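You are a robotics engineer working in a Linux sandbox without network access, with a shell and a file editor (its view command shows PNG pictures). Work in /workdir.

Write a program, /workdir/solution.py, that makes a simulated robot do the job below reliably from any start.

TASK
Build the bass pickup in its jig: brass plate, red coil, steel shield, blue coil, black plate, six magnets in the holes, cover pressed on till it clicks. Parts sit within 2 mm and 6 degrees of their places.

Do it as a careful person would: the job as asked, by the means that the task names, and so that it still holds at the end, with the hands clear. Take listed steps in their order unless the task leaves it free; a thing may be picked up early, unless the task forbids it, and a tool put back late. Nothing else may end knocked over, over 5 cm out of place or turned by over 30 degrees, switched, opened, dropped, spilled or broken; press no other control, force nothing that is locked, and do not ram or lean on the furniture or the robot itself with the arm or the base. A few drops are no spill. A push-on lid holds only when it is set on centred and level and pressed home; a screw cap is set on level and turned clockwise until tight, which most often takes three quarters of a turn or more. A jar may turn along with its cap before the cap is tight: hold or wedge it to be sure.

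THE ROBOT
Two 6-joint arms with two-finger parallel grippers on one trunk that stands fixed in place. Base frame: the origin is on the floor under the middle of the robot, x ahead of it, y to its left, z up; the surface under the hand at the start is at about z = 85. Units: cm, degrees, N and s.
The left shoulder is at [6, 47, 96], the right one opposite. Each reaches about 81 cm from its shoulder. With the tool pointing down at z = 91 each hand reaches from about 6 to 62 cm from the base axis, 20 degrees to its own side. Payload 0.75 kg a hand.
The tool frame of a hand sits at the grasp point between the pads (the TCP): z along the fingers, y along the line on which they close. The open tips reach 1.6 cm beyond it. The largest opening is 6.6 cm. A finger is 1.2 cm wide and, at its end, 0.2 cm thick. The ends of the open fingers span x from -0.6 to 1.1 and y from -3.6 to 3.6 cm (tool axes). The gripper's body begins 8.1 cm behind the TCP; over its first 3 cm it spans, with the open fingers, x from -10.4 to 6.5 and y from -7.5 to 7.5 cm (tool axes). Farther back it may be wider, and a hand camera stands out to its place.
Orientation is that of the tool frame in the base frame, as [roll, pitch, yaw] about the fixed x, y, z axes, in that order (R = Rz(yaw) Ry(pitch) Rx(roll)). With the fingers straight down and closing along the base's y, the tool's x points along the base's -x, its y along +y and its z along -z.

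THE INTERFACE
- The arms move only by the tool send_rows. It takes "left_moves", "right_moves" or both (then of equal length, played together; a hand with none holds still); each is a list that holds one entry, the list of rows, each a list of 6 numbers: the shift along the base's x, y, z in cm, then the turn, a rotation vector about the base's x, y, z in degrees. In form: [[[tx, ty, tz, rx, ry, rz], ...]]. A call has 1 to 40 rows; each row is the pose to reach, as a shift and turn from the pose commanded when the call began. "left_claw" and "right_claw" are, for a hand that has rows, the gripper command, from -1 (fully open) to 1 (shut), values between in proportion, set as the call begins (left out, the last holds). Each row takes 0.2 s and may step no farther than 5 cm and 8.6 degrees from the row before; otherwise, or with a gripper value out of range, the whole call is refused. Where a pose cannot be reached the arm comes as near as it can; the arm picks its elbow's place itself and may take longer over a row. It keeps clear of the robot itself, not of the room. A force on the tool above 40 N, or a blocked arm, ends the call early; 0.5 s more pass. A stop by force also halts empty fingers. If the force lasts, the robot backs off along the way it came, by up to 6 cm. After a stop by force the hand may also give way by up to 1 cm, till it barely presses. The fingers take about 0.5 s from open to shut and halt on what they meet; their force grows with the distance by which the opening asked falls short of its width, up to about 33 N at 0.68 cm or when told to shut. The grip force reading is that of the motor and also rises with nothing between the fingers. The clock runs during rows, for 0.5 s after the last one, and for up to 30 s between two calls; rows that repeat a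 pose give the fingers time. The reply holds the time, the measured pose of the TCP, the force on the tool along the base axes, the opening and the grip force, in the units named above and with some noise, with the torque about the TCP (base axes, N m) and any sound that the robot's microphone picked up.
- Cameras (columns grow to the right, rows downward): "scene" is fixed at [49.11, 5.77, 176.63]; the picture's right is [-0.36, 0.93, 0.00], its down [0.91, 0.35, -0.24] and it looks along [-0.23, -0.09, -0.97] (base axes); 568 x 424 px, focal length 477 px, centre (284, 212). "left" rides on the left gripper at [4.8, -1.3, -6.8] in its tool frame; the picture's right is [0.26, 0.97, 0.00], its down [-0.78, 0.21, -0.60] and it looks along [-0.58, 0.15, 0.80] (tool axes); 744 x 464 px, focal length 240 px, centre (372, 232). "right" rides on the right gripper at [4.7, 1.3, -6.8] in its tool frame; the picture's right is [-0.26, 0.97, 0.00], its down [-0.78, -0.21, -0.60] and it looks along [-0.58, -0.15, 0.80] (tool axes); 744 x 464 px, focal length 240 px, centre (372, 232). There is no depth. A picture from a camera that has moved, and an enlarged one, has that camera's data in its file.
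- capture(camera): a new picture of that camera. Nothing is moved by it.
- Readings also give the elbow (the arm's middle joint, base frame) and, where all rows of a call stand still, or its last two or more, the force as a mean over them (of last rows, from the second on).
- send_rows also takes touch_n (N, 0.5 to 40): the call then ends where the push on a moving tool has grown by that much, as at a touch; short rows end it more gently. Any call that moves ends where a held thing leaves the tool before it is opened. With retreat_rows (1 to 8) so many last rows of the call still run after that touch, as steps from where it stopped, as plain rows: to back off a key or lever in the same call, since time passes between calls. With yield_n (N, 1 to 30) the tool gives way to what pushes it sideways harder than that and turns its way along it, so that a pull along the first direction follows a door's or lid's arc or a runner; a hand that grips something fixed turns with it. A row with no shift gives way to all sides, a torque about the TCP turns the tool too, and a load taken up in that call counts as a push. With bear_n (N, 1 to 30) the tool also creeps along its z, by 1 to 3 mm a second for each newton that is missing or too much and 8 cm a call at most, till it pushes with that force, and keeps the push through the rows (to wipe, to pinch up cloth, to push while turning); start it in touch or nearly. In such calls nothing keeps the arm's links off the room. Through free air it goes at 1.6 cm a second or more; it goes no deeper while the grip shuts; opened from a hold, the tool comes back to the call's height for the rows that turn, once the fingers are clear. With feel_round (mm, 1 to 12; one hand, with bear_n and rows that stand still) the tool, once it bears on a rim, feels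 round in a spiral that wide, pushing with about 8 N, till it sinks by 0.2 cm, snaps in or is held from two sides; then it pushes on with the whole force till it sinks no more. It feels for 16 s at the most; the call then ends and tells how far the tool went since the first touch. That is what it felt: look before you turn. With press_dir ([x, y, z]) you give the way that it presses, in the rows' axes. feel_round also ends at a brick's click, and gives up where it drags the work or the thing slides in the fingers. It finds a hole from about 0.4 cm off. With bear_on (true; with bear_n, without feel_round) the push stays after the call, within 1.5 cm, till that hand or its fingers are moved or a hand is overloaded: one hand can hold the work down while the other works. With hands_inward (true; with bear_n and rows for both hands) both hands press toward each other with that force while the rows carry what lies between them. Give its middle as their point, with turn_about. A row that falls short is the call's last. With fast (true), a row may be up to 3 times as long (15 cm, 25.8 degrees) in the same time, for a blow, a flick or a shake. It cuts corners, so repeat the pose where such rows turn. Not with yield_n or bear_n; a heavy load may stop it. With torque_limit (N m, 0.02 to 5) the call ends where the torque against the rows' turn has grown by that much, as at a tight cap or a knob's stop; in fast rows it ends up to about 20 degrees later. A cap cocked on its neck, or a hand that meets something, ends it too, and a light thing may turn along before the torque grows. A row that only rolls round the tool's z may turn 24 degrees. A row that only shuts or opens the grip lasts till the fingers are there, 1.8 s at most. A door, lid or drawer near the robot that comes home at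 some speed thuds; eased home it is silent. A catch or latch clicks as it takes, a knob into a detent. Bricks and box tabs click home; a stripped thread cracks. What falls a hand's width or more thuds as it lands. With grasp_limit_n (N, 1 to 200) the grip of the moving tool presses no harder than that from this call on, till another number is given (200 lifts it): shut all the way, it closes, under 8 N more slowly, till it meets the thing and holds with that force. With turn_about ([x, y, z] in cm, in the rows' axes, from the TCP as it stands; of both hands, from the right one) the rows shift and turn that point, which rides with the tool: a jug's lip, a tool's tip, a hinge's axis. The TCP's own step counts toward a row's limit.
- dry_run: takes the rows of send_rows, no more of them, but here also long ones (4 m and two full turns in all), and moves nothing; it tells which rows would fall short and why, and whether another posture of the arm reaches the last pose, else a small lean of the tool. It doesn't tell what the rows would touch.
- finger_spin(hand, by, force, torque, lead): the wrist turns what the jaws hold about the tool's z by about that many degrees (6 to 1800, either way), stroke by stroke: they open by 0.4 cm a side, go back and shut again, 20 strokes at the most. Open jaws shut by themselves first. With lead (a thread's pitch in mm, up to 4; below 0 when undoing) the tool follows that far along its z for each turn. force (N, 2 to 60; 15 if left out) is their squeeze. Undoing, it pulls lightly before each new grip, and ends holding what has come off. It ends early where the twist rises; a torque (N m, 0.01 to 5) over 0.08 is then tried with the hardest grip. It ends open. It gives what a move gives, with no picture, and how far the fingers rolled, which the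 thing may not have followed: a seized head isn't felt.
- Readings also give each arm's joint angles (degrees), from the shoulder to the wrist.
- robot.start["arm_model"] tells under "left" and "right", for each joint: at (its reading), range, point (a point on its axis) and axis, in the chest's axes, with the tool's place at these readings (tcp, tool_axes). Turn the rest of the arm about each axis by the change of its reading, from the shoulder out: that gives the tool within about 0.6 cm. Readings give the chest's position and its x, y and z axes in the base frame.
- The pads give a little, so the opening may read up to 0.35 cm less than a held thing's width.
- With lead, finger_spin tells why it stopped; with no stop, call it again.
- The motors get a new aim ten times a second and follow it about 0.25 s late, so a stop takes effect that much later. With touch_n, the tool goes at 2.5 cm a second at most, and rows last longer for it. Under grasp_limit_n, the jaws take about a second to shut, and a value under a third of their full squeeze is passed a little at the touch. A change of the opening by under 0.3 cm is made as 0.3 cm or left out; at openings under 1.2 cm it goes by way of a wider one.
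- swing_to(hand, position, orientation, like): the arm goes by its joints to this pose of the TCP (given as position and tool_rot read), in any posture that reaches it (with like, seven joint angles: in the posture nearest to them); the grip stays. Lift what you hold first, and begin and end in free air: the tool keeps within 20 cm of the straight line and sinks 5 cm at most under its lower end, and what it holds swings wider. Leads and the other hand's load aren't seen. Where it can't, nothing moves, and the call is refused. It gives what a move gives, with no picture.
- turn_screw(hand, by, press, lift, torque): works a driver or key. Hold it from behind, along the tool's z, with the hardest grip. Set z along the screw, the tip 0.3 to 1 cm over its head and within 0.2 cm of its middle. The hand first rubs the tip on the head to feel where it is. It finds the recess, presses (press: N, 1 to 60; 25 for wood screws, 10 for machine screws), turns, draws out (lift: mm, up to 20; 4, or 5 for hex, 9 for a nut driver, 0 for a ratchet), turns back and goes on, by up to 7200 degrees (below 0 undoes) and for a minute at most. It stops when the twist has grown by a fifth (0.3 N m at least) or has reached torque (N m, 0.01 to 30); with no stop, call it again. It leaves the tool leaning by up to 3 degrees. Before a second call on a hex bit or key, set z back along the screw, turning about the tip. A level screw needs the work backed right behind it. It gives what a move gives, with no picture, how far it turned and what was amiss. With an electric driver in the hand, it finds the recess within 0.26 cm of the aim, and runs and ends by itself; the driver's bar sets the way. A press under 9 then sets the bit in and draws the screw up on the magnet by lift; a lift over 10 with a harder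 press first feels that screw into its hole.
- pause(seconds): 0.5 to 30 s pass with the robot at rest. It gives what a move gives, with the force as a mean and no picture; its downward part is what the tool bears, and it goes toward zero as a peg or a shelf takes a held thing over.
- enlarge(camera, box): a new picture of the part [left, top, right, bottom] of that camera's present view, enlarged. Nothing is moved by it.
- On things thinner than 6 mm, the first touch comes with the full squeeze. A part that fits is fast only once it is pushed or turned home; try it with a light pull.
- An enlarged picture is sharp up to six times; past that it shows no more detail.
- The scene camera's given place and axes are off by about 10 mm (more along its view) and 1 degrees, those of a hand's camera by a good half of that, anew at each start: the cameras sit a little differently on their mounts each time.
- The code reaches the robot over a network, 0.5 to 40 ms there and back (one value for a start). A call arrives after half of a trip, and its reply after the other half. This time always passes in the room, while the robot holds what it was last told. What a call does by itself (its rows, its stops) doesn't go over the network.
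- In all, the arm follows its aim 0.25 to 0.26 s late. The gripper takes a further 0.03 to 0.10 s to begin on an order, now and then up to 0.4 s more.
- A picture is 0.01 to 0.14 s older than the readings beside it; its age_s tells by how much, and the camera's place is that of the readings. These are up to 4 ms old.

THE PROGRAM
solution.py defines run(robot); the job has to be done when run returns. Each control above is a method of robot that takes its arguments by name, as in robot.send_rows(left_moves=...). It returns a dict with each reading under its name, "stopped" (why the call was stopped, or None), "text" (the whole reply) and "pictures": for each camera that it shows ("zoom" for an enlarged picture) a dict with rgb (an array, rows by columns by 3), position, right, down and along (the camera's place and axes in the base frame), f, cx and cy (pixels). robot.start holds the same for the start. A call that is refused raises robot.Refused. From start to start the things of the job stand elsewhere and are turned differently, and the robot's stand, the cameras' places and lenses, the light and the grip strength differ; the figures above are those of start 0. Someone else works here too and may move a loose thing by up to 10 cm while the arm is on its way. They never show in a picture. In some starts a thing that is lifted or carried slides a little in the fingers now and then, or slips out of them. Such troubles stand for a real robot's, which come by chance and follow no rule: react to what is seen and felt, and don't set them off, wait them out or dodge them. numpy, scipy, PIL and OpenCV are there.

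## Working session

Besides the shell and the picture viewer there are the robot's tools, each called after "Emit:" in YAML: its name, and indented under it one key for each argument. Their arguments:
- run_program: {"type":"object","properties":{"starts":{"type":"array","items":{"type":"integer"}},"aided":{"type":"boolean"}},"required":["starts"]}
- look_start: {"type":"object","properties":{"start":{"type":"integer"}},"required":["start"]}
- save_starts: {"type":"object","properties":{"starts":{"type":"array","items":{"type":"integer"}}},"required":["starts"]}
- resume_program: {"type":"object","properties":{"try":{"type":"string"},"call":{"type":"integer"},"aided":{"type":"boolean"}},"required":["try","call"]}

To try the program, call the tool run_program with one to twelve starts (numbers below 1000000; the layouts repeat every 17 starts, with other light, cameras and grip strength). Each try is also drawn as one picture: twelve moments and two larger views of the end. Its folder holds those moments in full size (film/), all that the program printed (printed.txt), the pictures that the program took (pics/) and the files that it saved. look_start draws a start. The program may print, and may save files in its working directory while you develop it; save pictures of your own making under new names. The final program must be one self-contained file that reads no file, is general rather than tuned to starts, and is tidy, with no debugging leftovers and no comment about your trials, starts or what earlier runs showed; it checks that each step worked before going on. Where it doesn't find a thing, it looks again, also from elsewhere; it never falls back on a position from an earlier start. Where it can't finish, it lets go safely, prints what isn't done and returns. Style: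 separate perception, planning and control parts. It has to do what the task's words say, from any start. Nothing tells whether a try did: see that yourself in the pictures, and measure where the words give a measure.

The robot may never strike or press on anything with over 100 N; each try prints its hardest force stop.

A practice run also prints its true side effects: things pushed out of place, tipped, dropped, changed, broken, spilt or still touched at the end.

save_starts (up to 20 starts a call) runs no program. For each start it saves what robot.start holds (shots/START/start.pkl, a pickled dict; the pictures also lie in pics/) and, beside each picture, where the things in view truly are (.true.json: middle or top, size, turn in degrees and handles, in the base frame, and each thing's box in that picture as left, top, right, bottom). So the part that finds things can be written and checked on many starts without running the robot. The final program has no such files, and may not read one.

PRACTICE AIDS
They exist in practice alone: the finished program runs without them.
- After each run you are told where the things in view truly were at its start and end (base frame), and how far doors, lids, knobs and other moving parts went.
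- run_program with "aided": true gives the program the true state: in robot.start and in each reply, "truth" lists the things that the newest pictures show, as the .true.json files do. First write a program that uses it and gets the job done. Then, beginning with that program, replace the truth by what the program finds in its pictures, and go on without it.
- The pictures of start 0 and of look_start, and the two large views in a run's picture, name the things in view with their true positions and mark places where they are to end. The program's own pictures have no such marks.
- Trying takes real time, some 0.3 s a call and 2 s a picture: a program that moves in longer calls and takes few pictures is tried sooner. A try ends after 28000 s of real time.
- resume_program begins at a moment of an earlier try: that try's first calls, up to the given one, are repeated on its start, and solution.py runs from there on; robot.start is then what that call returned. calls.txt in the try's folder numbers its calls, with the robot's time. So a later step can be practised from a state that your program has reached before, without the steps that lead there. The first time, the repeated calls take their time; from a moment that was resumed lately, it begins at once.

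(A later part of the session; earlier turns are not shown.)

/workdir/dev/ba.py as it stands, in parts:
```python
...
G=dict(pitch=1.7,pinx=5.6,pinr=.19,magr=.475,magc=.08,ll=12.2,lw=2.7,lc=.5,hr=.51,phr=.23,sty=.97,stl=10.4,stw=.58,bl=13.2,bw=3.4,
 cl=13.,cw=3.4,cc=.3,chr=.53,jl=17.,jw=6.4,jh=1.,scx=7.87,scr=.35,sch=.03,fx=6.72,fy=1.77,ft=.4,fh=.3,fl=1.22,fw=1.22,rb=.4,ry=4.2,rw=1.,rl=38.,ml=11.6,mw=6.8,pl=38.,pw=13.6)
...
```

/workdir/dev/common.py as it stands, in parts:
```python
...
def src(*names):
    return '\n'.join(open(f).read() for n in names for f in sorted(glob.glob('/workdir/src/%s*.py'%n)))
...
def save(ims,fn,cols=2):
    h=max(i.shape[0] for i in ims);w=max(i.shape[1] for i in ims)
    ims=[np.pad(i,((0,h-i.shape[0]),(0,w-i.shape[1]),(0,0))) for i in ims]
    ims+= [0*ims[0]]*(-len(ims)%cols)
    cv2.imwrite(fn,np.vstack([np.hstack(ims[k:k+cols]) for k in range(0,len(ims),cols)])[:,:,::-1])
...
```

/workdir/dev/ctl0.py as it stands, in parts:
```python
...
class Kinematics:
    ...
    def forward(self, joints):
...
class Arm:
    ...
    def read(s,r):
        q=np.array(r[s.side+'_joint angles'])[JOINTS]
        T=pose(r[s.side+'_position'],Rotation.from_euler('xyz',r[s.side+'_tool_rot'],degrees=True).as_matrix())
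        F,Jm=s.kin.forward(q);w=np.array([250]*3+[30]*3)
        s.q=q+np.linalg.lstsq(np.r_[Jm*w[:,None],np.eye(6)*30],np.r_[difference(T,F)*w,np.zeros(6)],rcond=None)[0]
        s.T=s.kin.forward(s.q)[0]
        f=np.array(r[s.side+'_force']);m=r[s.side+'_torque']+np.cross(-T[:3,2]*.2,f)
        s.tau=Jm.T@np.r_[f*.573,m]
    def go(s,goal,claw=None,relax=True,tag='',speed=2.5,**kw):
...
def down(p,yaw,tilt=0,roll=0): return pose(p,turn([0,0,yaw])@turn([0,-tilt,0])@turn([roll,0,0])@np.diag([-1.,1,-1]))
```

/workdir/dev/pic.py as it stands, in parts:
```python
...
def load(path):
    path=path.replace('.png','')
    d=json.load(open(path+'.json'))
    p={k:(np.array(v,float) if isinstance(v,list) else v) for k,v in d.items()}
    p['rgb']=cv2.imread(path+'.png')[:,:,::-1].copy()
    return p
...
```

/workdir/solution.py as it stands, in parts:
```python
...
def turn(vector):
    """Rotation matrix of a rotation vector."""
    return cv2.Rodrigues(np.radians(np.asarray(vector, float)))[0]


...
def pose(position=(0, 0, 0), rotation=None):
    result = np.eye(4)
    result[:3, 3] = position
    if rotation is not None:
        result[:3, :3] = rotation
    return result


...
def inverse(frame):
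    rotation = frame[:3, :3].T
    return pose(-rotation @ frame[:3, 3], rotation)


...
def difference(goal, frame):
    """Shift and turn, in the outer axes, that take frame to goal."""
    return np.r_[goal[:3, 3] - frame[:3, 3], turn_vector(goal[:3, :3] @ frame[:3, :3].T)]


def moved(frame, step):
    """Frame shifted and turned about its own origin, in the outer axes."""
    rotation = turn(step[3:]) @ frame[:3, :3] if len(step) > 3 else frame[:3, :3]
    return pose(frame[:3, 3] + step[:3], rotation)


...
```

View /workdir/dev/a.png

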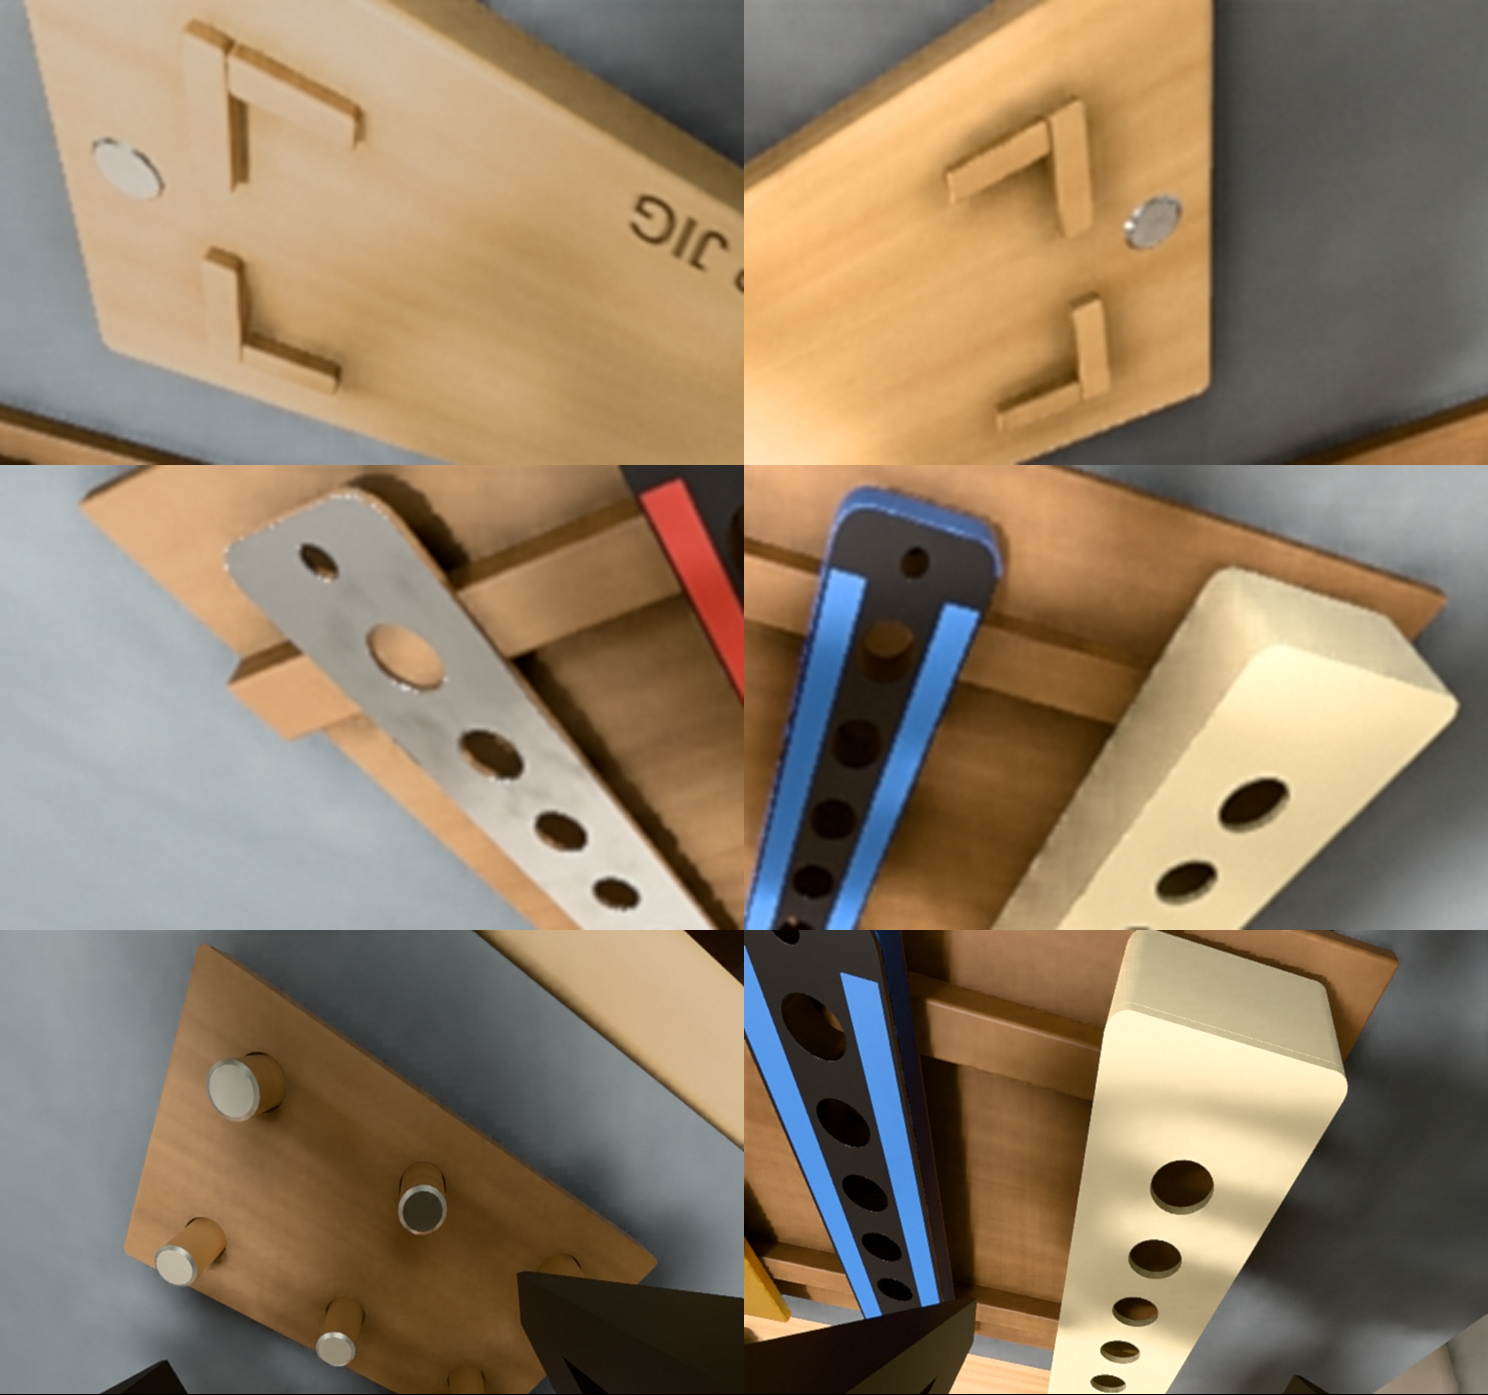

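```bash
cd /workdir && cat > dev/t3.py <<'E'
exec(open('dev/common.py').read());exec(src('a','b','c'));exec(open('dev/ctl0.py').read())
from scipy.optimize import least_squares as ls
np.set_printoptions(precision=2,suppress=True,linewidth=200)
P=pickle.load(open('runs/005_start0/pics.pkl','rb'));M=pickle.load(open('dev/m0.pkl','rb'));C,F=pickle.load(open('dev/ba.pkl','rb'))
d=pickle.load(open('shots/0/start.pkl','rb'))
for side in('right','left'):
    K=Kinematics(d['arm_model'][side],np.array(d['chest position']))
    idx=[i for i in C if P[i]['side']==side and i not in(33,)]
    def f(x,raw=False):
        r=[]
        for i in idx:
            T=K.forward(P[i]['q']+x[:6])[0];T=moved(T,x[6:9])@pose(x[9:12],turn(x[12:15]))
            r.append(difference(C[i]@inverse(M[side]),T))
        r=np.array(r)
        return r if raw else np.r_[(r/[.05,.05,.05,.2,.2,.2]).ravel(),x[:6]/3,x[6:9]/1,x[9:12]/.1,x[12:]/.4]
    x=ls(f,np.zeros(15),loss='soft_l1').x;print(side,x)
    for i,r in zip(idx,f(x,1)):print(i,r,P[i]['tau'])
E
python dev/t3.py; sed -n '/^def run/,$p' runs/006_start1/solution.py; sed -n '/^def run/,$p' runs/007_start2/solution.py
```

```text
right [ 1.16  0.9  -0.68 -5.14  0.74  3.06 -0.19  0.51  0.07  0.13 -0.01  0.04  0.01  0.26  0.04]
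0 [-0.09  0.22  0.09 -0.18 -0.79 -0.26] [ 0.37  1.52 -1.81 -0.12  0.19 -0.01]
5 [-0.02  0.24  0.16 -0.34 -0.59 -0.15] [-0.05 -0.49  0.59 -0.03 -0.37  0.01]
6 [-0.09  0.03 -0.09 -0.02 -0.13  0.11] [-0.78  0.54  0.93  0.    0.23  0.02]
7 [-0.05 -0.01 -0.09 -0.16 -0.16  0.01] [ 0.43  0.73 -0.84 -0.1   0.24 -0.02]
32 [ 0.05 -0.08 -0.02 -0.34  1.07 -0.05] [ 0.04 -0.16  1.75  0.04 -0.3  -0.01]
34 [ 0.04 -0.01 -0.18 -0.26  0.52  0.01] [-0.3   0.47  0.65  0.01  0.3  -0.01]
35 [-0.02 -0.07 -0.    0.26 -0.1   0.14] [ 0.39 -0.28  0.46 -0.16 -0.03 -0.06]
36 [ 0.03  0.04 -0.06 -0.45 -0.16 -0.28] [-0.82  1.63 -1.45  0.02  0.41 -0.01]
37 [ 0.03 -0.07 -0.06  0.19  0.38  0.14] [ 0.26  1.04  1.93  0.05 -0.33 -0.  ]
38 [ 0.03  0.03  0.02 -0.13  0.17  0.05] [ 0.28  0.91 -0.91 -0.06 -0.13 -0.04]
39 [ 0.03 -0.07 -0.07 -0.02  0.11 -0.08] [ 0.03 -0.51 -0.17  0.12 -0.34  0.05]
40 [ 0.03 -0.05 -0.02  0.09  0.13 -0.05] [-0.06  0.22  2.33 -0.03 -0.33 -0.04]
41 [ 0.02  0.04  0.02  0.13 -0.09 -0.05] [ 0.3   1.5   1.96 -0.04 -0.06  0.  ]
42 [ 0.01 -0.01 -0.    0.09  0.14  0.01] [-0.24  1.32  1.71  0.13  0.    0.03]
43 [ 0.01 -0.   -0.   -0.02  0.12 -0.01] [-0.24  1.32  1.71  0.13  0.    0.03]
44 [-0.04  0.03  0.03  0.08 -0.17 -0.08] [-0.11  0.68  1.84 -0.07 -0.21 -0.01]
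45 [ 0.01 -0.01  0.03  0.14 -0.08 -0.06] [-0.01  0.28  0.79  0.06 -0.04  0.07]
46 [ 0.   -0.    0.03 -0.   -0.18 -0.09] [-0.01  0.28  0.79  0.06 -0.04  0.07]
47 [-0.05  0.04  0.01  0.1  -0.17  0.09] [ 0.12  0.07  2.03 -0.09 -0.15 -0.03]
48 [0.   0.01 0.05 0.02 0.09 0.02] [ 0.37 -0.01  0.01  0.1  -0.4   0.04]
49 [-0.01  0.    0.05  0.06 -0.1   0.09] [ 0.37 -0.01  0.01  0.1  -0.4   0.04]
50 [-0.05  0.02  0.    0.13  0.02  0.21] [ 0.15  1.32 -1.    0.1   0.24  0.01]
51 [ 0.01 -0.03  0.02  0.11 -0.12  0.16] [ 0.1  -0.62  0.25  0.16  0.01  0.06]
52 [ 0.02 -0.02  0.    0.   -0.19  0.1 ] [ 0.1  -0.62  0.25  0.16  0.01  0.06]
left [-0.14  0.42 -0.53  0.05 -0.94 -1.1  -0.71  0.02 -0.05  0.03  0.01 -0.05  0.13  0.28  0.02]
53 [-0.01 -0.05 -0.01  0.01 -0.03  0.1 ] [-0.14 -0.07  2.17  0.13  0.14  0.05]
54 [ 0.04  0.02 -0.02 -0.18 -0.04  0.03] [-0.29  1.19 -1.65  0.16  0.41  0.07]
55 [ 0.02  0.    0.02  0.08 -0.08  0.13] [-0.29  1.19 -1.65  0.16  0.41  0.07]
56 [-0.02  0.04 -0.   -0.17 -0.08 -0.18] [ 0.16  0.26  1.96 -0.13 -0.47 -0.08]
57 [-0.01  0.03  0.01 -0.1  -0.04 -0.1 ] [-0.36  0.96  0.28  0.1  -0.44  0.02]
58 [ 0.    0.03 -0.04  0.09 -0.26 -0.08] [-0.36  0.96  0.28  0.1  -0.44  0.02]
59 [-0.05  0.01 -0.05 -0.03  0.06 -0.15] [-0.36  0.19  1.82 -0.05 -0.42 -0.02]
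60 [-0.   -0.02  0.03 -0.02 -0.04 -0.2 ] [-0.28  1.42 -1.24  0.15  0.51  0.08]
61 [-0.04 -0.02  0.05  0.01  0.04  0.01] [-0.28  1.42 -1.24  0.15  0.51  0.08]
62 [ 0.05 -0.14  0.05  0.42  0.6   0.04] [ 0.22  1.13  0.18 -0.08 -0.4   0.02]
63 [ 0.02 -0.01 -0.02  0.45  0.22  0.16] [ 0.12  1.7  -0.77 -0.02  0.15  0.02]
64 [-0.    0.01 -0.02 -0.01 -0.02  0.11] [ 0.25  0.24  0.62 -0.03  0.21 -0.01]
def run(robot):
    L, R = Arm(robot,'left'), Arm(robot,'right')
    L.go(down([30,32,106],0)); R.go(down([34,-4,100],45,15))
    for k in range(3): R.go(down([34.4,2,95],90,15))
    OUT=[]
    def rec(r,tag):
        R.read(r);OUT.append((tag,R.q.copy(),R.tau.copy(),R.T[:3,3].copy(),r['time']))
    Z=[0.]*6
    for k in range(6): rec(robot.pause(seconds=.5),'pause')
    for k in range(12): rec(robot.send_rows(right_moves=[[Z]]),'z1')
    for k in range(8): rec(robot.send_rows(right_moves=[[Z]*5]),'z5')
    for k in range(8): rec(robot.send_rows(left_moves=[[Z]]),'left')
    for k in range(12): rec(robot.send_rows(right_moves=[[[0,0,.002*(-1)**k,0,0,0]]]),'tiny')
    for k in range(10): rec(robot.send_rows(right_moves=[[Z]],touch_n=20),'touch')
    for k in range(10): rec(robot.send_rows(right_moves=[[Z]],yield_n=30),'yield')
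    for k in range(20): rec(robot.send_rows(right_moves=[[[.035,-.02,0,0,0,0]]]),'stair')
    for k in range(20): rec(robot.send_rows(right_moves=[[[-.035,.02,0,0,0,0]]*4]),'stair4')
    for k in range(12): rec(robot.send_rows(right_moves=[[[.3*(-1)**k,-.2*(-1)**k,0,0,0,0]]*2]),'alt')
    for k in range(8): rec(robot.send_rows(right_moves=[[[0,0,1,0,0,0],[0,0,2,0,0,0],[0,0,3,0,0,0],[0,0,2,0,0,0],[0,0,1,0,0,0],Z,Z]]),'updown')
    pickle.dump(OUT,open('out.pkl','wb'))
def run(robot):
    L, R = Arm(robot,'left'), Arm(robot,'right')
    L.go(down([30,32,106],0)); R.go(down([34,-4,100],45,15))
    for k in range(3): R.go(down([34.4,2,95],90,15))
    OUT=[]
    def rec(r,tag):
        R.read(r);OUT.append((tag,R.q.copy(),R.tau.copy(),R.T[:3,3].copy(),r['time']))
    def row(dq,dp=(0,0,0)):
        return (difference(R.kin.forward(R.q+dq)[0],R.T)+np.r_[dp,0,0,0]).tolist()
    E=np.eye(6)
    for j,st,n,mode in ((5,.1,10,0),(3,.1,10,0),(4,.1,10,0),(3,.1,9,1),(4,.1,9,1),(3,.1,9,2),(3,.1,9,3)):
        for sg in (1,-1):
            for k in range(n):
                d=E[j]*st*sg
                rows={0:[row(d)],1:[row(d)]*4,2:[row(d,(0,0,.15)),row(d)],3:[row(d+E[1]*.5),row(d)]}[mode]
                rec(robot.send_rows(right_moves=[rows]),'j%d m%d %+d'%(j,mode,sg))
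    pickle.dump(OUT,open('out.pkl','wb'))
```

```bash
cd /workdir && python - <<'E'
import pickle,numpy as np
np.set_printoptions(precision=2,suppress=True,linewidth=200,sign=' ',floatmode='fixed')
O=pickle.load(open('runs/006_start1/out.pkl','rb'))
q0=O[0][1];p0=O[0][3]
for k,(t,q,tau,p,tm) in enumerate(O):
    if k<3 or k>=64: print(t,'%.1f'%tm,q-q0,tau[:5],p-p0)
O=pickle.load(open('runs/007_start2/out.pkl','rb'))
q0=O[0][1];p0=O[0][3]
for k,(t,q,tau,p,tm) in enumerate(O):
    if 20<=k<60 or k>=114: print(t,'%.1f'%tm,q-q0,tau[:5],p-p0)
E
```

```text
pause 13.9 [ 0.00  0.00  0.00  0.00  0.00  0.00] [-0.29  0.48  0.66 -0.13 -0.32] [ 0.00  0.00  0.00]
pause 14.9 [ 0.00  0.00 -0.06  0.00  0.04  0.01] [ 0.08  1.22  0.88 -0.12 -0.32] [ 0.00  0.01  0.03]
pause 15.9 [ 0.01 -0.02 -0.02 -0.00  0.04  0.01] [ 0.06  0.54  0.59 -0.12 -0.27] [-0.01  0.00  0.03]
yield 67.1 [ 0.04 -0.38  0.12  0.03 -0.07 -0.01] [ 0.18  0.35 -0.11  0.00 -0.02] [-0.05  0.01  0.31]
yield 67.9 [ 0.04 -0.38  0.12  0.03 -0.07 -0.01] [ 0.02  0.52 -0.06 -0.03  0.02] [-0.05  0.01  0.31]
stair 68.6 [ 0.06 -0.40  0.14 -0.01 -0.07  0.00] [ 0.21  0.31 -0.08  0.00 -0.00] [-0.06  0.01  0.32]
stair 69.3 [ 0.06 -0.37  0.08 -0.01 -0.05  0.00] [ 0.24  1.09  0.92 -0.02 -0.17] [-0.05  0.02  0.32]
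stair 70.0 [ 0.05 -0.37  0.07 -0.01 -0.05 -0.00] [ 0.30  0.52  0.42 -0.02 -0.16] [-0.04  0.02  0.33]
stair 70.7 [ 0.03 -0.38  0.07  0.04 -0.05 -0.02] [ 0.57  0.21  1.13 -0.04 -0.32] [-0.04  0.02  0.34]
stair 71.4 [ 0.02 -0.37  0.03  0.06 -0.02 -0.03] [ 0.30  0.24  1.05 -0.05 -0.29] [-0.03  0.02  0.35]
stair 72.1 [ 0.01 -0.37  0.02  0.06 -0.02 -0.03] [ 0.43 -0.17  0.56 -0.03 -0.09] [-0.02  0.02  0.36]
stair 72.8 [-0.09 -0.35 -0.05  0.09  0.01 -0.13] [ 0.48 -0.40  0.98 -0.04 -0.26] [ 0.07 -0.01  0.38]
stair 73.5 [-0.13 -0.35 -0.07  0.09  0.01 -0.19] [ 0.09  0.11  1.03 -0.08 -0.26] [ 0.10 -0.02  0.39]
stair 74.2 [-0.18 -0.34 -0.09  0.08 -0.01 -0.22] [ 0.21  0.10  1.15 -0.07 -0.28] [ 0.16 -0.04  0.39]
stair 75.0 [-0.22 -0.35 -0.09  0.09  0.00 -0.24] [ 0.25 -0.22  1.13 -0.09 -0.37] [ 0.19 -0.06  0.40]
stair 75.7 [-0.27 -0.36 -0.12  0.06  0.11 -0.30] [ 0.60 -0.24  1.00 -0.11 -0.29] [ 0.22 -0.11  0.42]
stair 76.4 [-0.32 -0.37 -0.12  0.06  0.12 -0.33] [ 0.56  0.11  1.28 -0.08 -0.32] [ 0.26 -0.14  0.43]
stair 77.1 [-0.33 -0.37 -0.13  0.06  0.12 -0.33] [ 0.42 -0.29  0.99 -0.08 -0.30] [ 0.27 -0.14  0.44]
stair 77.8 [-0.37 -0.35 -0.22  0.07  0.15 -0.40] [ 0.74 -0.50  1.12 -0.08 -0.35] [ 0.32 -0.14  0.47]
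stair 78.5 [-0.44 -0.34 -0.26  0.08  0.20 -0.53] [ 0.71 -0.65  0.36 -0.13 -0.02] [ 0.37 -0.17  0.48]
stair 79.2 [-0.50 -0.33 -0.29  0.08  0.19 -0.56] [ 0.63  0.19  0.88 -0.09 -0.08] [ 0.43 -0.19  0.48]
stair 79.9 [-0.55 -0.33 -0.29  0.09  0.19 -0.63] [ 0.33 -0.03  0.74 -0.14 -0.14] [ 0.47 -0.21  0.49]
stair 80.6 [-0.61 -0.34 -0.26  0.10  0.21 -0.72] [ 0.56 -0.54  0.77 -0.07 -0.20] [ 0.51 -0.26  0.48]
stair 81.3 [-0.67 -0.35 -0.26  0.12  0.19 -0.75] [ 0.43 -0.45  0.91 -0.10 -0.26] [ 0.56 -0.28  0.49]
stair 82.0 [-0.75 -0.32 -0.33  0.13  0.22 -0.83] [ 0.08 -0.26  1.15 -0.08 -0.38] [ 0.63 -0.30  0.50]
stair4 83.4 [-0.77 -0.33 -0.35  0.18  0.22 -0.85] [ 0.60 -0.68  0.55 -0.08 -0.24] [ 0.64 -0.30  0.52]
stair4 84.7 [-0.78 -0.33 -0.36  0.18  0.22 -0.85] [-0.57 -0.22  0.61 -0.08 -0.24] [ 0.65 -0.30  0.53]
stair4 86.0 [-0.78 -0.34 -0.36  0.18  0.23 -0.85] [-0.07  0.32  0.52 -0.07 -0.25] [ 0.65 -0.30  0.54]
stair4 87.3 [-0.77 -0.33 -0.37  0.18  0.22 -0.85] [ 0.58  0.05  0.49 -0.04 -0.18] [ 0.65 -0.29  0.54]
stair4 88.6 [-0.78 -0.33 -0.36  0.18  0.22 -0.85] [ 0.01 -0.18 -0.71 -0.07  0.17] [ 0.65 -0.30  0.53]
stair4 89.9 [-0.77 -0.33 -0.35  0.18  0.23 -0.85] [-0.28 -0.14 -0.24 -0.07 -0.03] [ 0.64 -0.30  0.53]
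stair4 91.2 [-0.76 -0.32 -0.35  0.18  0.22 -0.84] [-0.24  0.59  0.06 -0.07 -0.07] [ 0.63 -0.29  0.52]
stair4 92.5 [-0.69 -0.34 -0.35  0.16  0.22 -0.65] [-0.09 -0.30  0.66  0.01 -0.19] [ 0.58 -0.26  0.54]
stair4 93.8 [-0.65 -0.33 -0.37  0.16  0.21 -0.64] [-1.07 -0.47  0.66 -0.05 -0.18] [ 0.55 -0.23  0.54]
stair4 95.1 [-0.61 -0.34 -0.35  0.17  0.21 -0.62] [-0.59  0.01 -0.59 -0.02 -0.00] [ 0.51 -0.22  0.53]
stair4 96.4 [-0.58 -0.34 -0.33  0.16  0.22 -0.60] [-0.62  0.38 -0.53  0.00  0.12] [ 0.48 -0.21  0.53]
stair4 97.7 [-0.51 -0.35 -0.36  0.20  0.23 -0.52] [ 0.12 -0.44  0.54  0.04 -0.15] [ 0.41 -0.16  0.55]
stair4 99.0 [-0.49 -0.35 -0.37  0.19  0.23 -0.46] [-0.56 -0.36  0.48  0.07 -0.10] [ 0.40 -0.15  0.56]
stair4 100.3 [-0.41 -0.32 -0.37  0.19  0.20 -0.43] [-0.64  0.09 -1.09  0.05  0.34] [ 0.34 -0.10  0.53]
stair4 101.7 [-0.37 -0.34 -0.31  0.17  0.17 -0.36] [-0.41  0.40 -0.81  0.05  0.21] [ 0.31 -0.10  0.51]
stair4 103.0 [-0.33 -0.33 -0.30  0.18  0.17 -0.34] [-0.17  0.50 -0.65  0.07  0.10] [ 0.27 -0.08  0.50]
stair4 104.3 [-0.25 -0.35 -0.21  0.16  0.13 -0.25] [-0.22  0.64 -0.75  0.05  0.29] [ 0.19 -0.06  0.47]
stair4 105.6 [-0.24 -0.37 -0.14  0.16  0.10 -0.25] [-0.40  0.28 -0.71  0.06  0.26] [ 0.17 -0.07  0.45]
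stair4 106.9 [-0.17 -0.37 -0.18  0.15  0.09 -0.16] [ 0.07  0.38 -1.13  0.06  0.33] [ 0.13 -0.02  0.47]
stair4 108.2 [-0.16 -0.39 -0.11  0.16  0.04 -0.16] [-0.85  0.57 -1.03  0.03  0.34] [ 0.11 -0.02  0.45]
alt 109.1 [-0.16 -0.38 -0.10  0.09  0.02 -0.20] [ 0.69  0.59 -0.57 -0.04  0.02] [ 0.13 -0.03  0.44]
alt 110.0 [-0.07 -0.38 -0.07  0.10  0.04 -0.02] [-0.93 -0.10  0.70  0.06 -0.07] [ 0.04  0.00  0.42]
alt 110.9 [-0.13 -0.37 -0.11  0.08  0.13 -0.14] [ 0.48  0.21  1.34  0.01 -0.33] [ 0.09 -0.05  0.42]
alt 111.8 [-0.08 -0.38 -0.10  0.09  0.10 -0.07] [-0.27  0.83 -0.64  0.08  0.19] [ 0.05 -0.01  0.43]
alt 112.8 [-0.11 -0.37 -0.10  0.12  0.09 -0.14] [-0.06  0.84 -0.55  0.02  0.07] [ 0.07 -0.02  0.42]
alt 113.7 [-0.11 -0.38 -0.08  0.12  0.11 -0.14] [-0.63  0.80 -0.38  0.06  0.16] [ 0.06 -0.03  0.42]
alt 114.6 [-0.14 -0.36 -0.09  0.13  0.10 -0.20] [ 0.36  0.56 -0.74 -0.04  0.13] [ 0.09 -0.04  0.41]
alt 115.5 [-0.06 -0.39 -0.04  0.10  0.09 -0.06] [-0.22  1.07 -0.84  0.09  0.30] [ 0.02 -0.02  0.40]
alt 116.4 [-0.19 -0.38 -0.08  0.10  0.09 -0.22] [-0.03  0.45 -0.45 -0.02  0.04] [ 0.14 -0.07  0.42]
alt 117.3 [-0.10 -0.39 -0.06  0.13  0.08 -0.08] [-0.83  0.41  0.52  0.08  0.02] [ 0.05 -0.02  0.42]
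alt 118.2 [-0.12 -0.40 -0.03  0.13  0.03 -0.20] [-0.06  0.80 -0.70 -0.02  0.19] [ 0.07 -0.03  0.41]
alt 119.1 [-0.12 -0.42  0.02  0.12  0.01 -0.15] [-0.64  0.86 -0.52  0.03  0.24] [ 0.07 -0.04  0.41]
updown 121.0 [-0.02 -0.43  0.03 -0.08  0.01  0.18] [-0.57  1.19 -1.25 -0.10  0.31] [ 0.04 -0.03  0.40]
updown 122.9 [-0.02 -0.39 -0.32 -0.09  0.16  0.16] [-0.41  0.87 -1.40 -0.07  0.34] [ 0.08  0.04  0.56]
updown 124.8 [-0.01 -0.41 -0.31 -0.07  0.15  0.16] [-0.06 -0.24 -1.83 -0.08  0.32] [ 0.07  0.05  0.58]
updown 126.7 [-0.01 -0.41 -0.38 -0.07  0.19  0.16] [ 0.36  0.25 -1.60 -0.09  0.36] [ 0.07  0.06  0.61]
updown 128.7 [ 0.00 -0.45 -0.39 -0.06  0.21  0.17] [-0.58 -0.06 -1.72 -0.09  0.38] [ 0.06  0.06  0.66]
updown 130.6 [ 0.03 -0.45 -0.38 -0.11  0.19  0.19] [-0.29  0.24 -1.44 -0.08  0.37] [ 0.05  0.07  0.65]
updown 132.5 [ 0.04 -0.46 -0.36 -0.09  0.22  0.24] [-0.35 -0.15 -1.87 -0.04  0.35] [ 0.03  0.06  0.65]
updown 134.4 [ 0.05 -0.48 -0.12 -0.09  0.08  0.08] [ 0.09  0.50 -1.54 -0.12  0.36] [-0.00  0.03  0.53]
j3 m0 +1 26.7 [ 0.11 -0.08  0.41 -0.08 -0.08  0.48] [-0.08  0.67 -0.07  0.03  0.21] [-0.14 -0.07 -0.16]
j3 m0 +1 27.4 [ 0.11 -0.08  0.41 -0.08 -0.08  0.44] [ 0.40  1.17  0.33 -0.01  0.18] [-0.14 -0.07 -0.16]
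j3 m0 +1 28.1 [ 0.11 -0.08  0.39 -0.08 -0.08  0.44] [ 0.57  0.77  0.11  0.02  0.17] [-0.14 -0.06 -0.15]
j3 m0 +1 28.9 [ 0.16 -0.09  0.41 -0.07 -0.10  0.46] [-0.50  0.72  0.90  0.02  0.02] [-0.18 -0.04 -0.15]
j3 m0 +1 29.6 [ 0.14 -0.10  0.41  0.28 -0.01  0.44] [ 0.05  0.03  1.69 -0.12 -0.43] [-0.28 -0.01 -0.13]
j3 m0 +1 30.3 [ 0.13 -0.08  0.35  0.30  0.02  0.44] [ 0.39 -0.39  1.21 -0.13 -0.44] [-0.27  0.00 -0.11]
j3 m0 +1 31.0 [ 0.14 -0.07  0.29  0.28  0.06  0.45] [ 0.08 -0.28  0.44 -0.09 -0.13] [-0.27  0.01 -0.10]
j3 m0 +1 31.8 [ 0.14 -0.07  0.29  0.28  0.07  0.45] [-0.26  0.29  0.75 -0.10 -0.14] [-0.27  0.01 -0.09]
j3 m0 +1 32.5 [ 0.15 -0.10  0.25  0.29  0.07  0.46] [-0.51 -0.04  1.44 -0.05 -0.28] [-0.27  0.03 -0.04]
j3 m0 +1 33.2 [ 0.15 -0.08  0.21  0.61  0.11  0.46] [-0.16 -0.42  1.25 -0.09 -0.37] [-0.36  0.09 -0.02]
j3 m0 -1 33.9 [ 0.15 -0.09  0.21  0.61  0.11  0.46] [ 0.15 -0.03  1.12 -0.07 -0.36] [-0.36  0.09 -0.01]
j3 m0 -1 34.6 [ 0.15 -0.11  0.20  0.64  0.09  0.46] [ 0.19  0.38  1.28 -0.10 -0.36] [-0.36  0.10  0.01]
j3 m0 -1 35.4 [ 0.16 -0.11  0.21  0.64  0.10  0.46] [ 0.45  0.84 -1.10 -0.09  0.19] [-0.37  0.10  0.01]
j3 m0 -1 36.1 [ 0.16 -0.11  0.21  0.63  0.10  0.41] [ 0.11  0.01 -0.07 -0.11 -0.07] [-0.37  0.10  0.01]
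j3 m0 -1 36.8 [ 0.15 -0.12  0.23  0.13 -0.05  0.44] [ 0.01  0.63 -1.24  0.05  0.28] [-0.20  0.04 -0.01]
j3 m0 -1 37.5 [ 0.13 -0.11  0.23  0.21  0.03  0.42] [ 0.17  0.28  0.22 -0.13 -0.44] [-0.22  0.02 -0.02]
j3 m0 -1 38.3 [ 0.14 -0.11  0.24  0.21  0.03  0.42] [-0.20  0.60 -0.71 -0.15 -0.04] [-0.23  0.02 -0.02]
j3 m0 -1 39.0 [ 0.14 -0.13  0.26  0.21  0.05  0.42] [ 0.05  0.51  0.00 -0.12 -0.13] [-0.24  0.01 -0.02]
j3 m0 -1 39.7 [ 0.13 -0.12  0.25  0.22  0.04  0.41] [ 0.75 -0.19  0.06 -0.09 -0.25] [-0.23  0.01 -0.02]
j3 m0 -1 40.4 [ 0.11 -0.12  0.21 -0.17  0.25  0.42] [-0.35 -0.07  1.75  0.10 -0.44] [-0.14 -0.11 -0.03]
j4 m0 +1 41.1 [ 0.13 -0.13  0.20 -0.21  0.34  0.54] [ 0.10  0.32  2.16  0.06 -0.40] [-0.16 -0.13 -0.02]
j4 m0 +1 41.9 [ 0.13 -0.11  0.12 -0.19  0.40  0.54] [-0.34  0.45  2.09  0.09 -0.40] [-0.16 -0.12  0.00]
j4 m0 +1 42.6 [ 0.13 -0.11  0.10 -0.19  0.39  0.54] [-0.14  1.26 -0.92  0.09  0.27] [-0.16 -0.11  0.01]
j4 m0 +1 43.3 [ 0.14 -0.12  0.13 -0.19  0.40  0.54] [ 0.18  0.87 -0.98  0.06  0.23] [-0.17 -0.12  0.00]
j4 m0 +1 44.0 [ 0.16 -0.16  0.61 -0.18  0.25  0.52] [-0.19  1.58 -1.50  0.04  0.41] [-0.26 -0.22 -0.23]
j4 m0 +1 44.8 [ 0.17 -0.14  0.58 -0.21  0.50  0.23] [ 0.12  0.11  0.79 -0.05 -0.47] [-0.31 -0.28 -0.25]
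j4 m0 +1 45.5 [ 0.16 -0.14  0.56 -0.19  0.49  0.18] [ 0.38  0.52  0.87 -0.06 -0.41] [-0.30 -0.27 -0.23]
j4 m0 +1 46.2 [ 0.16 -0.17  0.57 -0.19  0.48  0.18] [ 0.17  0.35  0.91 -0.10 -0.40] [-0.30 -0.27 -0.22]
j4 m0 +1 46.9 [ 0.16 -0.16  0.53 -0.18  0.64  0.18] [-0.02 -0.36  1.32  0.01 -0.45] [-0.32 -0.30 -0.21]
j4 m0 +1 47.6 [ 0.16 -0.16  0.51 -0.18  0.63  0.18] [ 0.48  0.61  1.01 -0.04 -0.30] [-0.32 -0.29 -0.20]
j4 m0 -1 48.4 [ 0.16 -0.15  0.50 -0.15  0.59  0.18] [-0.32  0.99  1.23  0.01 -0.26] [-0.32 -0.27 -0.20]
j4 m0 -1 49.1 [ 0.17 -0.16  0.49 -0.20  0.58  0.14] [ 0.36  0.27  0.57 -0.04 -0.34] [-0.31 -0.27 -0.19]
j4 m0 -1 49.8 [ 0.17 -0.15  0.46 -0.19  0.63  0.19] [ 0.30  0.54  1.19 -0.00 -0.42] [-0.31 -0.27 -0.18]
j4 m0 -1 50.5 [ 0.16 -0.14  0.29 -0.19  0.89  0.15] [ 0.18 -0.30  2.20 -0.02 -0.45] [-0.32 -0.29 -0.10]
j4 m0 -1 51.3 [ 0.16 -0.14  0.25 -0.20  0.88  0.16] [ 0.05 -0.90  1.77 -0.01 -0.40] [-0.31 -0.28 -0.08]
j4 m0 -1 52.0 [ 0.16 -0.13  0.22 -0.19  0.66  0.15] [-0.14  0.38 -0.40  0.14  0.43] [-0.26 -0.21 -0.06]
j4 m0 -1 52.7 [ 0.16 -0.15  0.24 -0.18  0.62  0.15] [-0.31 -0.23  1.16  0.09  0.12] [-0.26 -0.20 -0.05]
j4 m0 -1 53.4 [ 0.16 -0.15  0.23 -0.19  0.62  0.15] [ 0.09 -0.58  1.47  0.04 -0.02] [-0.25 -0.20 -0.04]
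j4 m0 -1 54.1 [ 0.17 -0.17  0.22 -0.22  0.60  0.17] [ 0.36 -0.40  1.43  0.04 -0.03] [-0.25 -0.19 -0.02]
j4 m0 -1 54.9 [ 0.15 -0.15  0.17 -0.21  0.43  0.15] [-0.44  0.21  0.36  0.11  0.27] [-0.19 -0.14  0.00]
j3 m3 +1 120.1 [ 0.13 -0.18  0.02  0.00  0.11  0.17] [ 0.37 -0.08  0.80  0.06 -0.40] [-0.14  0.03  0.16]
j3 m3 +1 121.0 [ 0.11 -0.18 -0.10  0.05  0.41  0.17] [-0.29 -0.45  0.18 -0.03  0.40] [-0.17 -0.01  0.21]
j3 m3 +1 121.9 [ 0.08 -0.17 -0.07  0.06  0.20  0.15] [-0.54  0.40 -1.62 -0.05  0.44] [-0.11  0.02  0.20]
j3 m3 +1 122.8 [ 0.12 -0.17  0.11  0.10  0.20  0.15] [ 0.09 -0.27 -0.43 -0.10 -0.42] [-0.19 -0.01  0.09]
j3 m3 +1 123.8 [ 0.10 -0.17  0.08  0.33  0.29  0.20] [-0.60 -0.16  0.48 -0.15  0.30] [-0.25  0.01  0.12]
j3 m3 +1 124.7 [ 0.13 -0.17  0.11  0.40  0.09  0.20] [-0.74 -0.36  0.49  0.04 -0.44] [-0.26  0.08  0.12]
j3 m3 +1 125.6 [ 0.13 -0.18  0.12  0.41  0.21  0.20] [-0.29 -0.13 -0.81  0.05  0.40] [-0.29  0.05  0.11]
j3 m3 +1 126.5 [ 0.14 -0.16  0.11  0.40  0.08  0.21] [-0.27  0.68 -0.65  0.03  0.15] [-0.27  0.09  0.11]
j3 m3 +1 127.5 [ 0.15 -0.18  0.17  0.73  0.04  0.21] [ 0.33 -0.24 -1.24 -0.13  0.27] [-0.37  0.14  0.11]
j3 m3 -1 128.4 [ 0.15 -0.18  0.25  0.73 -0.00  0.20] [-0.50  0.20 -0.73  0.03  0.02] [-0.38  0.13  0.07]
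j3 m3 -1 129.3 [ 0.14 -0.18  0.02  0.55  0.41  0.24] [-0.55 -0.33  0.06 -0.11  0.28] [-0.35  0.05  0.16]
j3 m3 -1 130.2 [ 0.14 -0.18  0.03  0.54  0.29  0.24] [-0.10 -0.56  1.31  0.01 -0.45] [-0.33  0.08  0.17]
j3 m3 -1 131.2 [ 0.15 -0.17  0.04  0.53  0.11  0.25] [ 0.28 -0.27 -0.18 -0.01 -0.46] [-0.30  0.13  0.16]
j3 m3 -1 132.1 [ 0.14 -0.16 -0.01  0.14  0.37  0.26] [ 0.19 -0.25  0.14  0.08  0.09] [-0.23 -0.00  0.14]
j3 m3 -1 133.0 [ 0.13 -0.16 -0.00  0.16  0.28  0.25] [ 0.34 -0.43  0.46 -0.01 -0.19] [-0.21  0.02  0.15]
j3 m3 -1 133.9 [ 0.17 -0.15 -0.00  0.12  0.07  0.27] [-0.16 -0.25 -0.11  0.02 -0.30] [-0.19  0.09  0.15]
j3 m3 -1 134.8 [ 0.13 -0.15  0.14  0.15  0.08  0.14] [ 0.46  0.67  0.54 -0.02 -0.44] [-0.20  0.03  0.07]
j3 m3 -1 135.8 [ 0.12 -0.16  0.13 -0.21  0.32  0.14] [ 0.41 -0.14  0.58  0.10  0.14] [-0.13 -0.11  0.05]
```

```bash
cd /workdir
cat > solution.py <<'E'
E
cat > dev/exp8.py <<'E'
def run(robot):
    L, R = Arm(robot,'left'), Arm(robot,'right')
    PICS=[]
    def shot(a,tag,box=None):
        p=(robot.enlarge(camera=a.side,box=box)['pictures']['zoom'] if box else robot.capture(camera=a.side)['pictures'][a.side])
        p=dict(p);p.update(side=a.side,tag=tag,q=a.q.copy(),T=a.T.copy(),tau=a.tau,opening=6.61);PICS.append(p)
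    L.go(down([30,32,106],0)); R.go(down([30,-35,110],0))
    S=[dict(robot.capture(camera='scene')['pictures']['scene'])]
    for b in ([140,160,424,372],[140,160,282,266],[240,190,382,296]): S.append(dict(robot.enlarge(camera='scene',box=b)['pictures']['zoom']))
    pickle.dump(S,open('scene.pkl','wb'))
    R.go(down([32,-12,100],0,0))
    for p,yaw,tilt in (([33,-3,95],0,5),([33,-3,91],0,10),([35,-1,92],90,5),([35,1,91],90,10),([34,0,91],45,10)):
        R.go(down(p,yaw,tilt));R.go(down(p,yaw,tilt));shot(R,'jig');shot(R,'jigz',[186,0,558,232])
    R.go(down([32,-12,100],0,0));R.go(down([30,-35,110],0))
    L.go(down([33,14,100],0,0))
    for p,yaw,tilt in (([33,10,95],0,0),([34,10,91],0,5),([35,10,92],-90,0),([35,7,91],-90,10),([34,9,91],-45,5),([41,12,95],0,10),([43,5.5,93],0,20)):
        L.go(down(p,yaw,tilt));L.go(down(p,yaw,tilt));shot(L,'jig');shot(L,'jigz',[186,0,558,232])
    L.go(down([33,14,100],0,0))
    pickle.dump(PICS,open('pics.pkl','wb'))
E
cat src/a_geo.py dev/ctl0.py dev/exp8.py > solution.py
```

```text
(no output)
```

Emit:
run_program:
  starts: [0]

```text
start 0: the program ran to its end; ended at 66 s after 59 calls; force stops 0; side effects: none; picture: runs/008_start0/film.png
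truly, at the start (base frame, cm): brass plate middle [48.1, 5.5, 87.7], turned 1.0 degrees; red coil middle [48.2, -7.3, 86.8], turned 1.0 degrees; steel shield middle [48.3, -13.5, 86.4], turned 1.0 degrees; blue coil middle [48.1, 11.9, 86.8], turned 1.0 degrees; black plate middle [48.2, -1.1, 86.4], turned 1.0 degrees; pole magnet middle [33.2, -12.6, 86.9], turned -90.0 degrees; pole magnet middle [33.2, -16.6, 86.9], turned -90.0 degrees; pole magnet middle [33.2, -20.6, 86.9], turned -90.0 degrees; pole magnet middle [37.0, -12.6, 86.9], turned -90.0 degrees; pole magnet middle [37.0, -16.6, 86.9], turned -90.0 degrees; pole magnet middle [37.0, -20.6, 86.9], turned -90.0 degrees; pickup cover middle [48.0, 18.5, 87.6], turned 1.0 degrees; magnet rack middle [35.1, -16.6, 85.7], turned -90.0 degrees; pickup parts rack middle [48.1, 2.3, 85.6], turned -89.0 degrees; sanding block middle [63.0, -1.0, 86.5], turned -10.0 degrees; felt buffing block middle [63.0, -13.0, 86.5], turned -78.0 degrees
truly, at the end (base frame, cm): brass plate middle [48.1, 5.5, 87.7], turned 1.0 degrees; red coil middle [48.2, -7.3, 86.8], turned 1.0 degrees; steel shield middle [48.3, -13.5, 86.4], turned 1.0 degrees; blue coil middle [48.1, 11.9, 86.8], turned 1.0 degrees; black plate middle [48.2, -1.1, 86.4], turned 1.0 degrees; pole magnet middle [33.2, -12.6, 86.9], turned -90.0 degrees; pole magnet middle [33.2, -16.6, 86.9], turned -90.0 degrees; pole magnet middle [33.2, -20.6, 86.9], turned -90.0 degrees; pole magnet middle [37.0, -12.6, 86.9], turned -90.0 degrees; pole magnet middle [37.0, -16.6, 86.9], turned -90.0 degrees; pole magnet middle [37.0, -20.6, 86.9], turned -90.0 degrees; pickup cover middle [48.0, 18.5, 87.6], turned 1.0 degrees; pickup parts rack middle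 [48.1, 2.3, 85.6], turned -89.0 degrees; magnet rack middle [35.1, -16.6, 85.7], turned -90.0 degrees; sanding block middle [63.0, -1.0, 86.5], turned -10.0 degrees; felt buffing block middle [63.0, -13.0, 86.5], turned -78.0 degrees
```

```bash
cd /workdir && python - <<'E'
exec(open('dev/common.py').read());exec(src('a','b','c'))
P=pickle.load(open('runs/008_start0/pics.pkl','rb'));S=pickle.load(open('runs/008_start0/scene.pkl','rb'))
save([P[i]['rgb'] for i in (3,6,7,13,17,22)],'dev/a.png');save([s['rgb'] for s in S],'dev/b.png')
E
```

```text
(no output)
```

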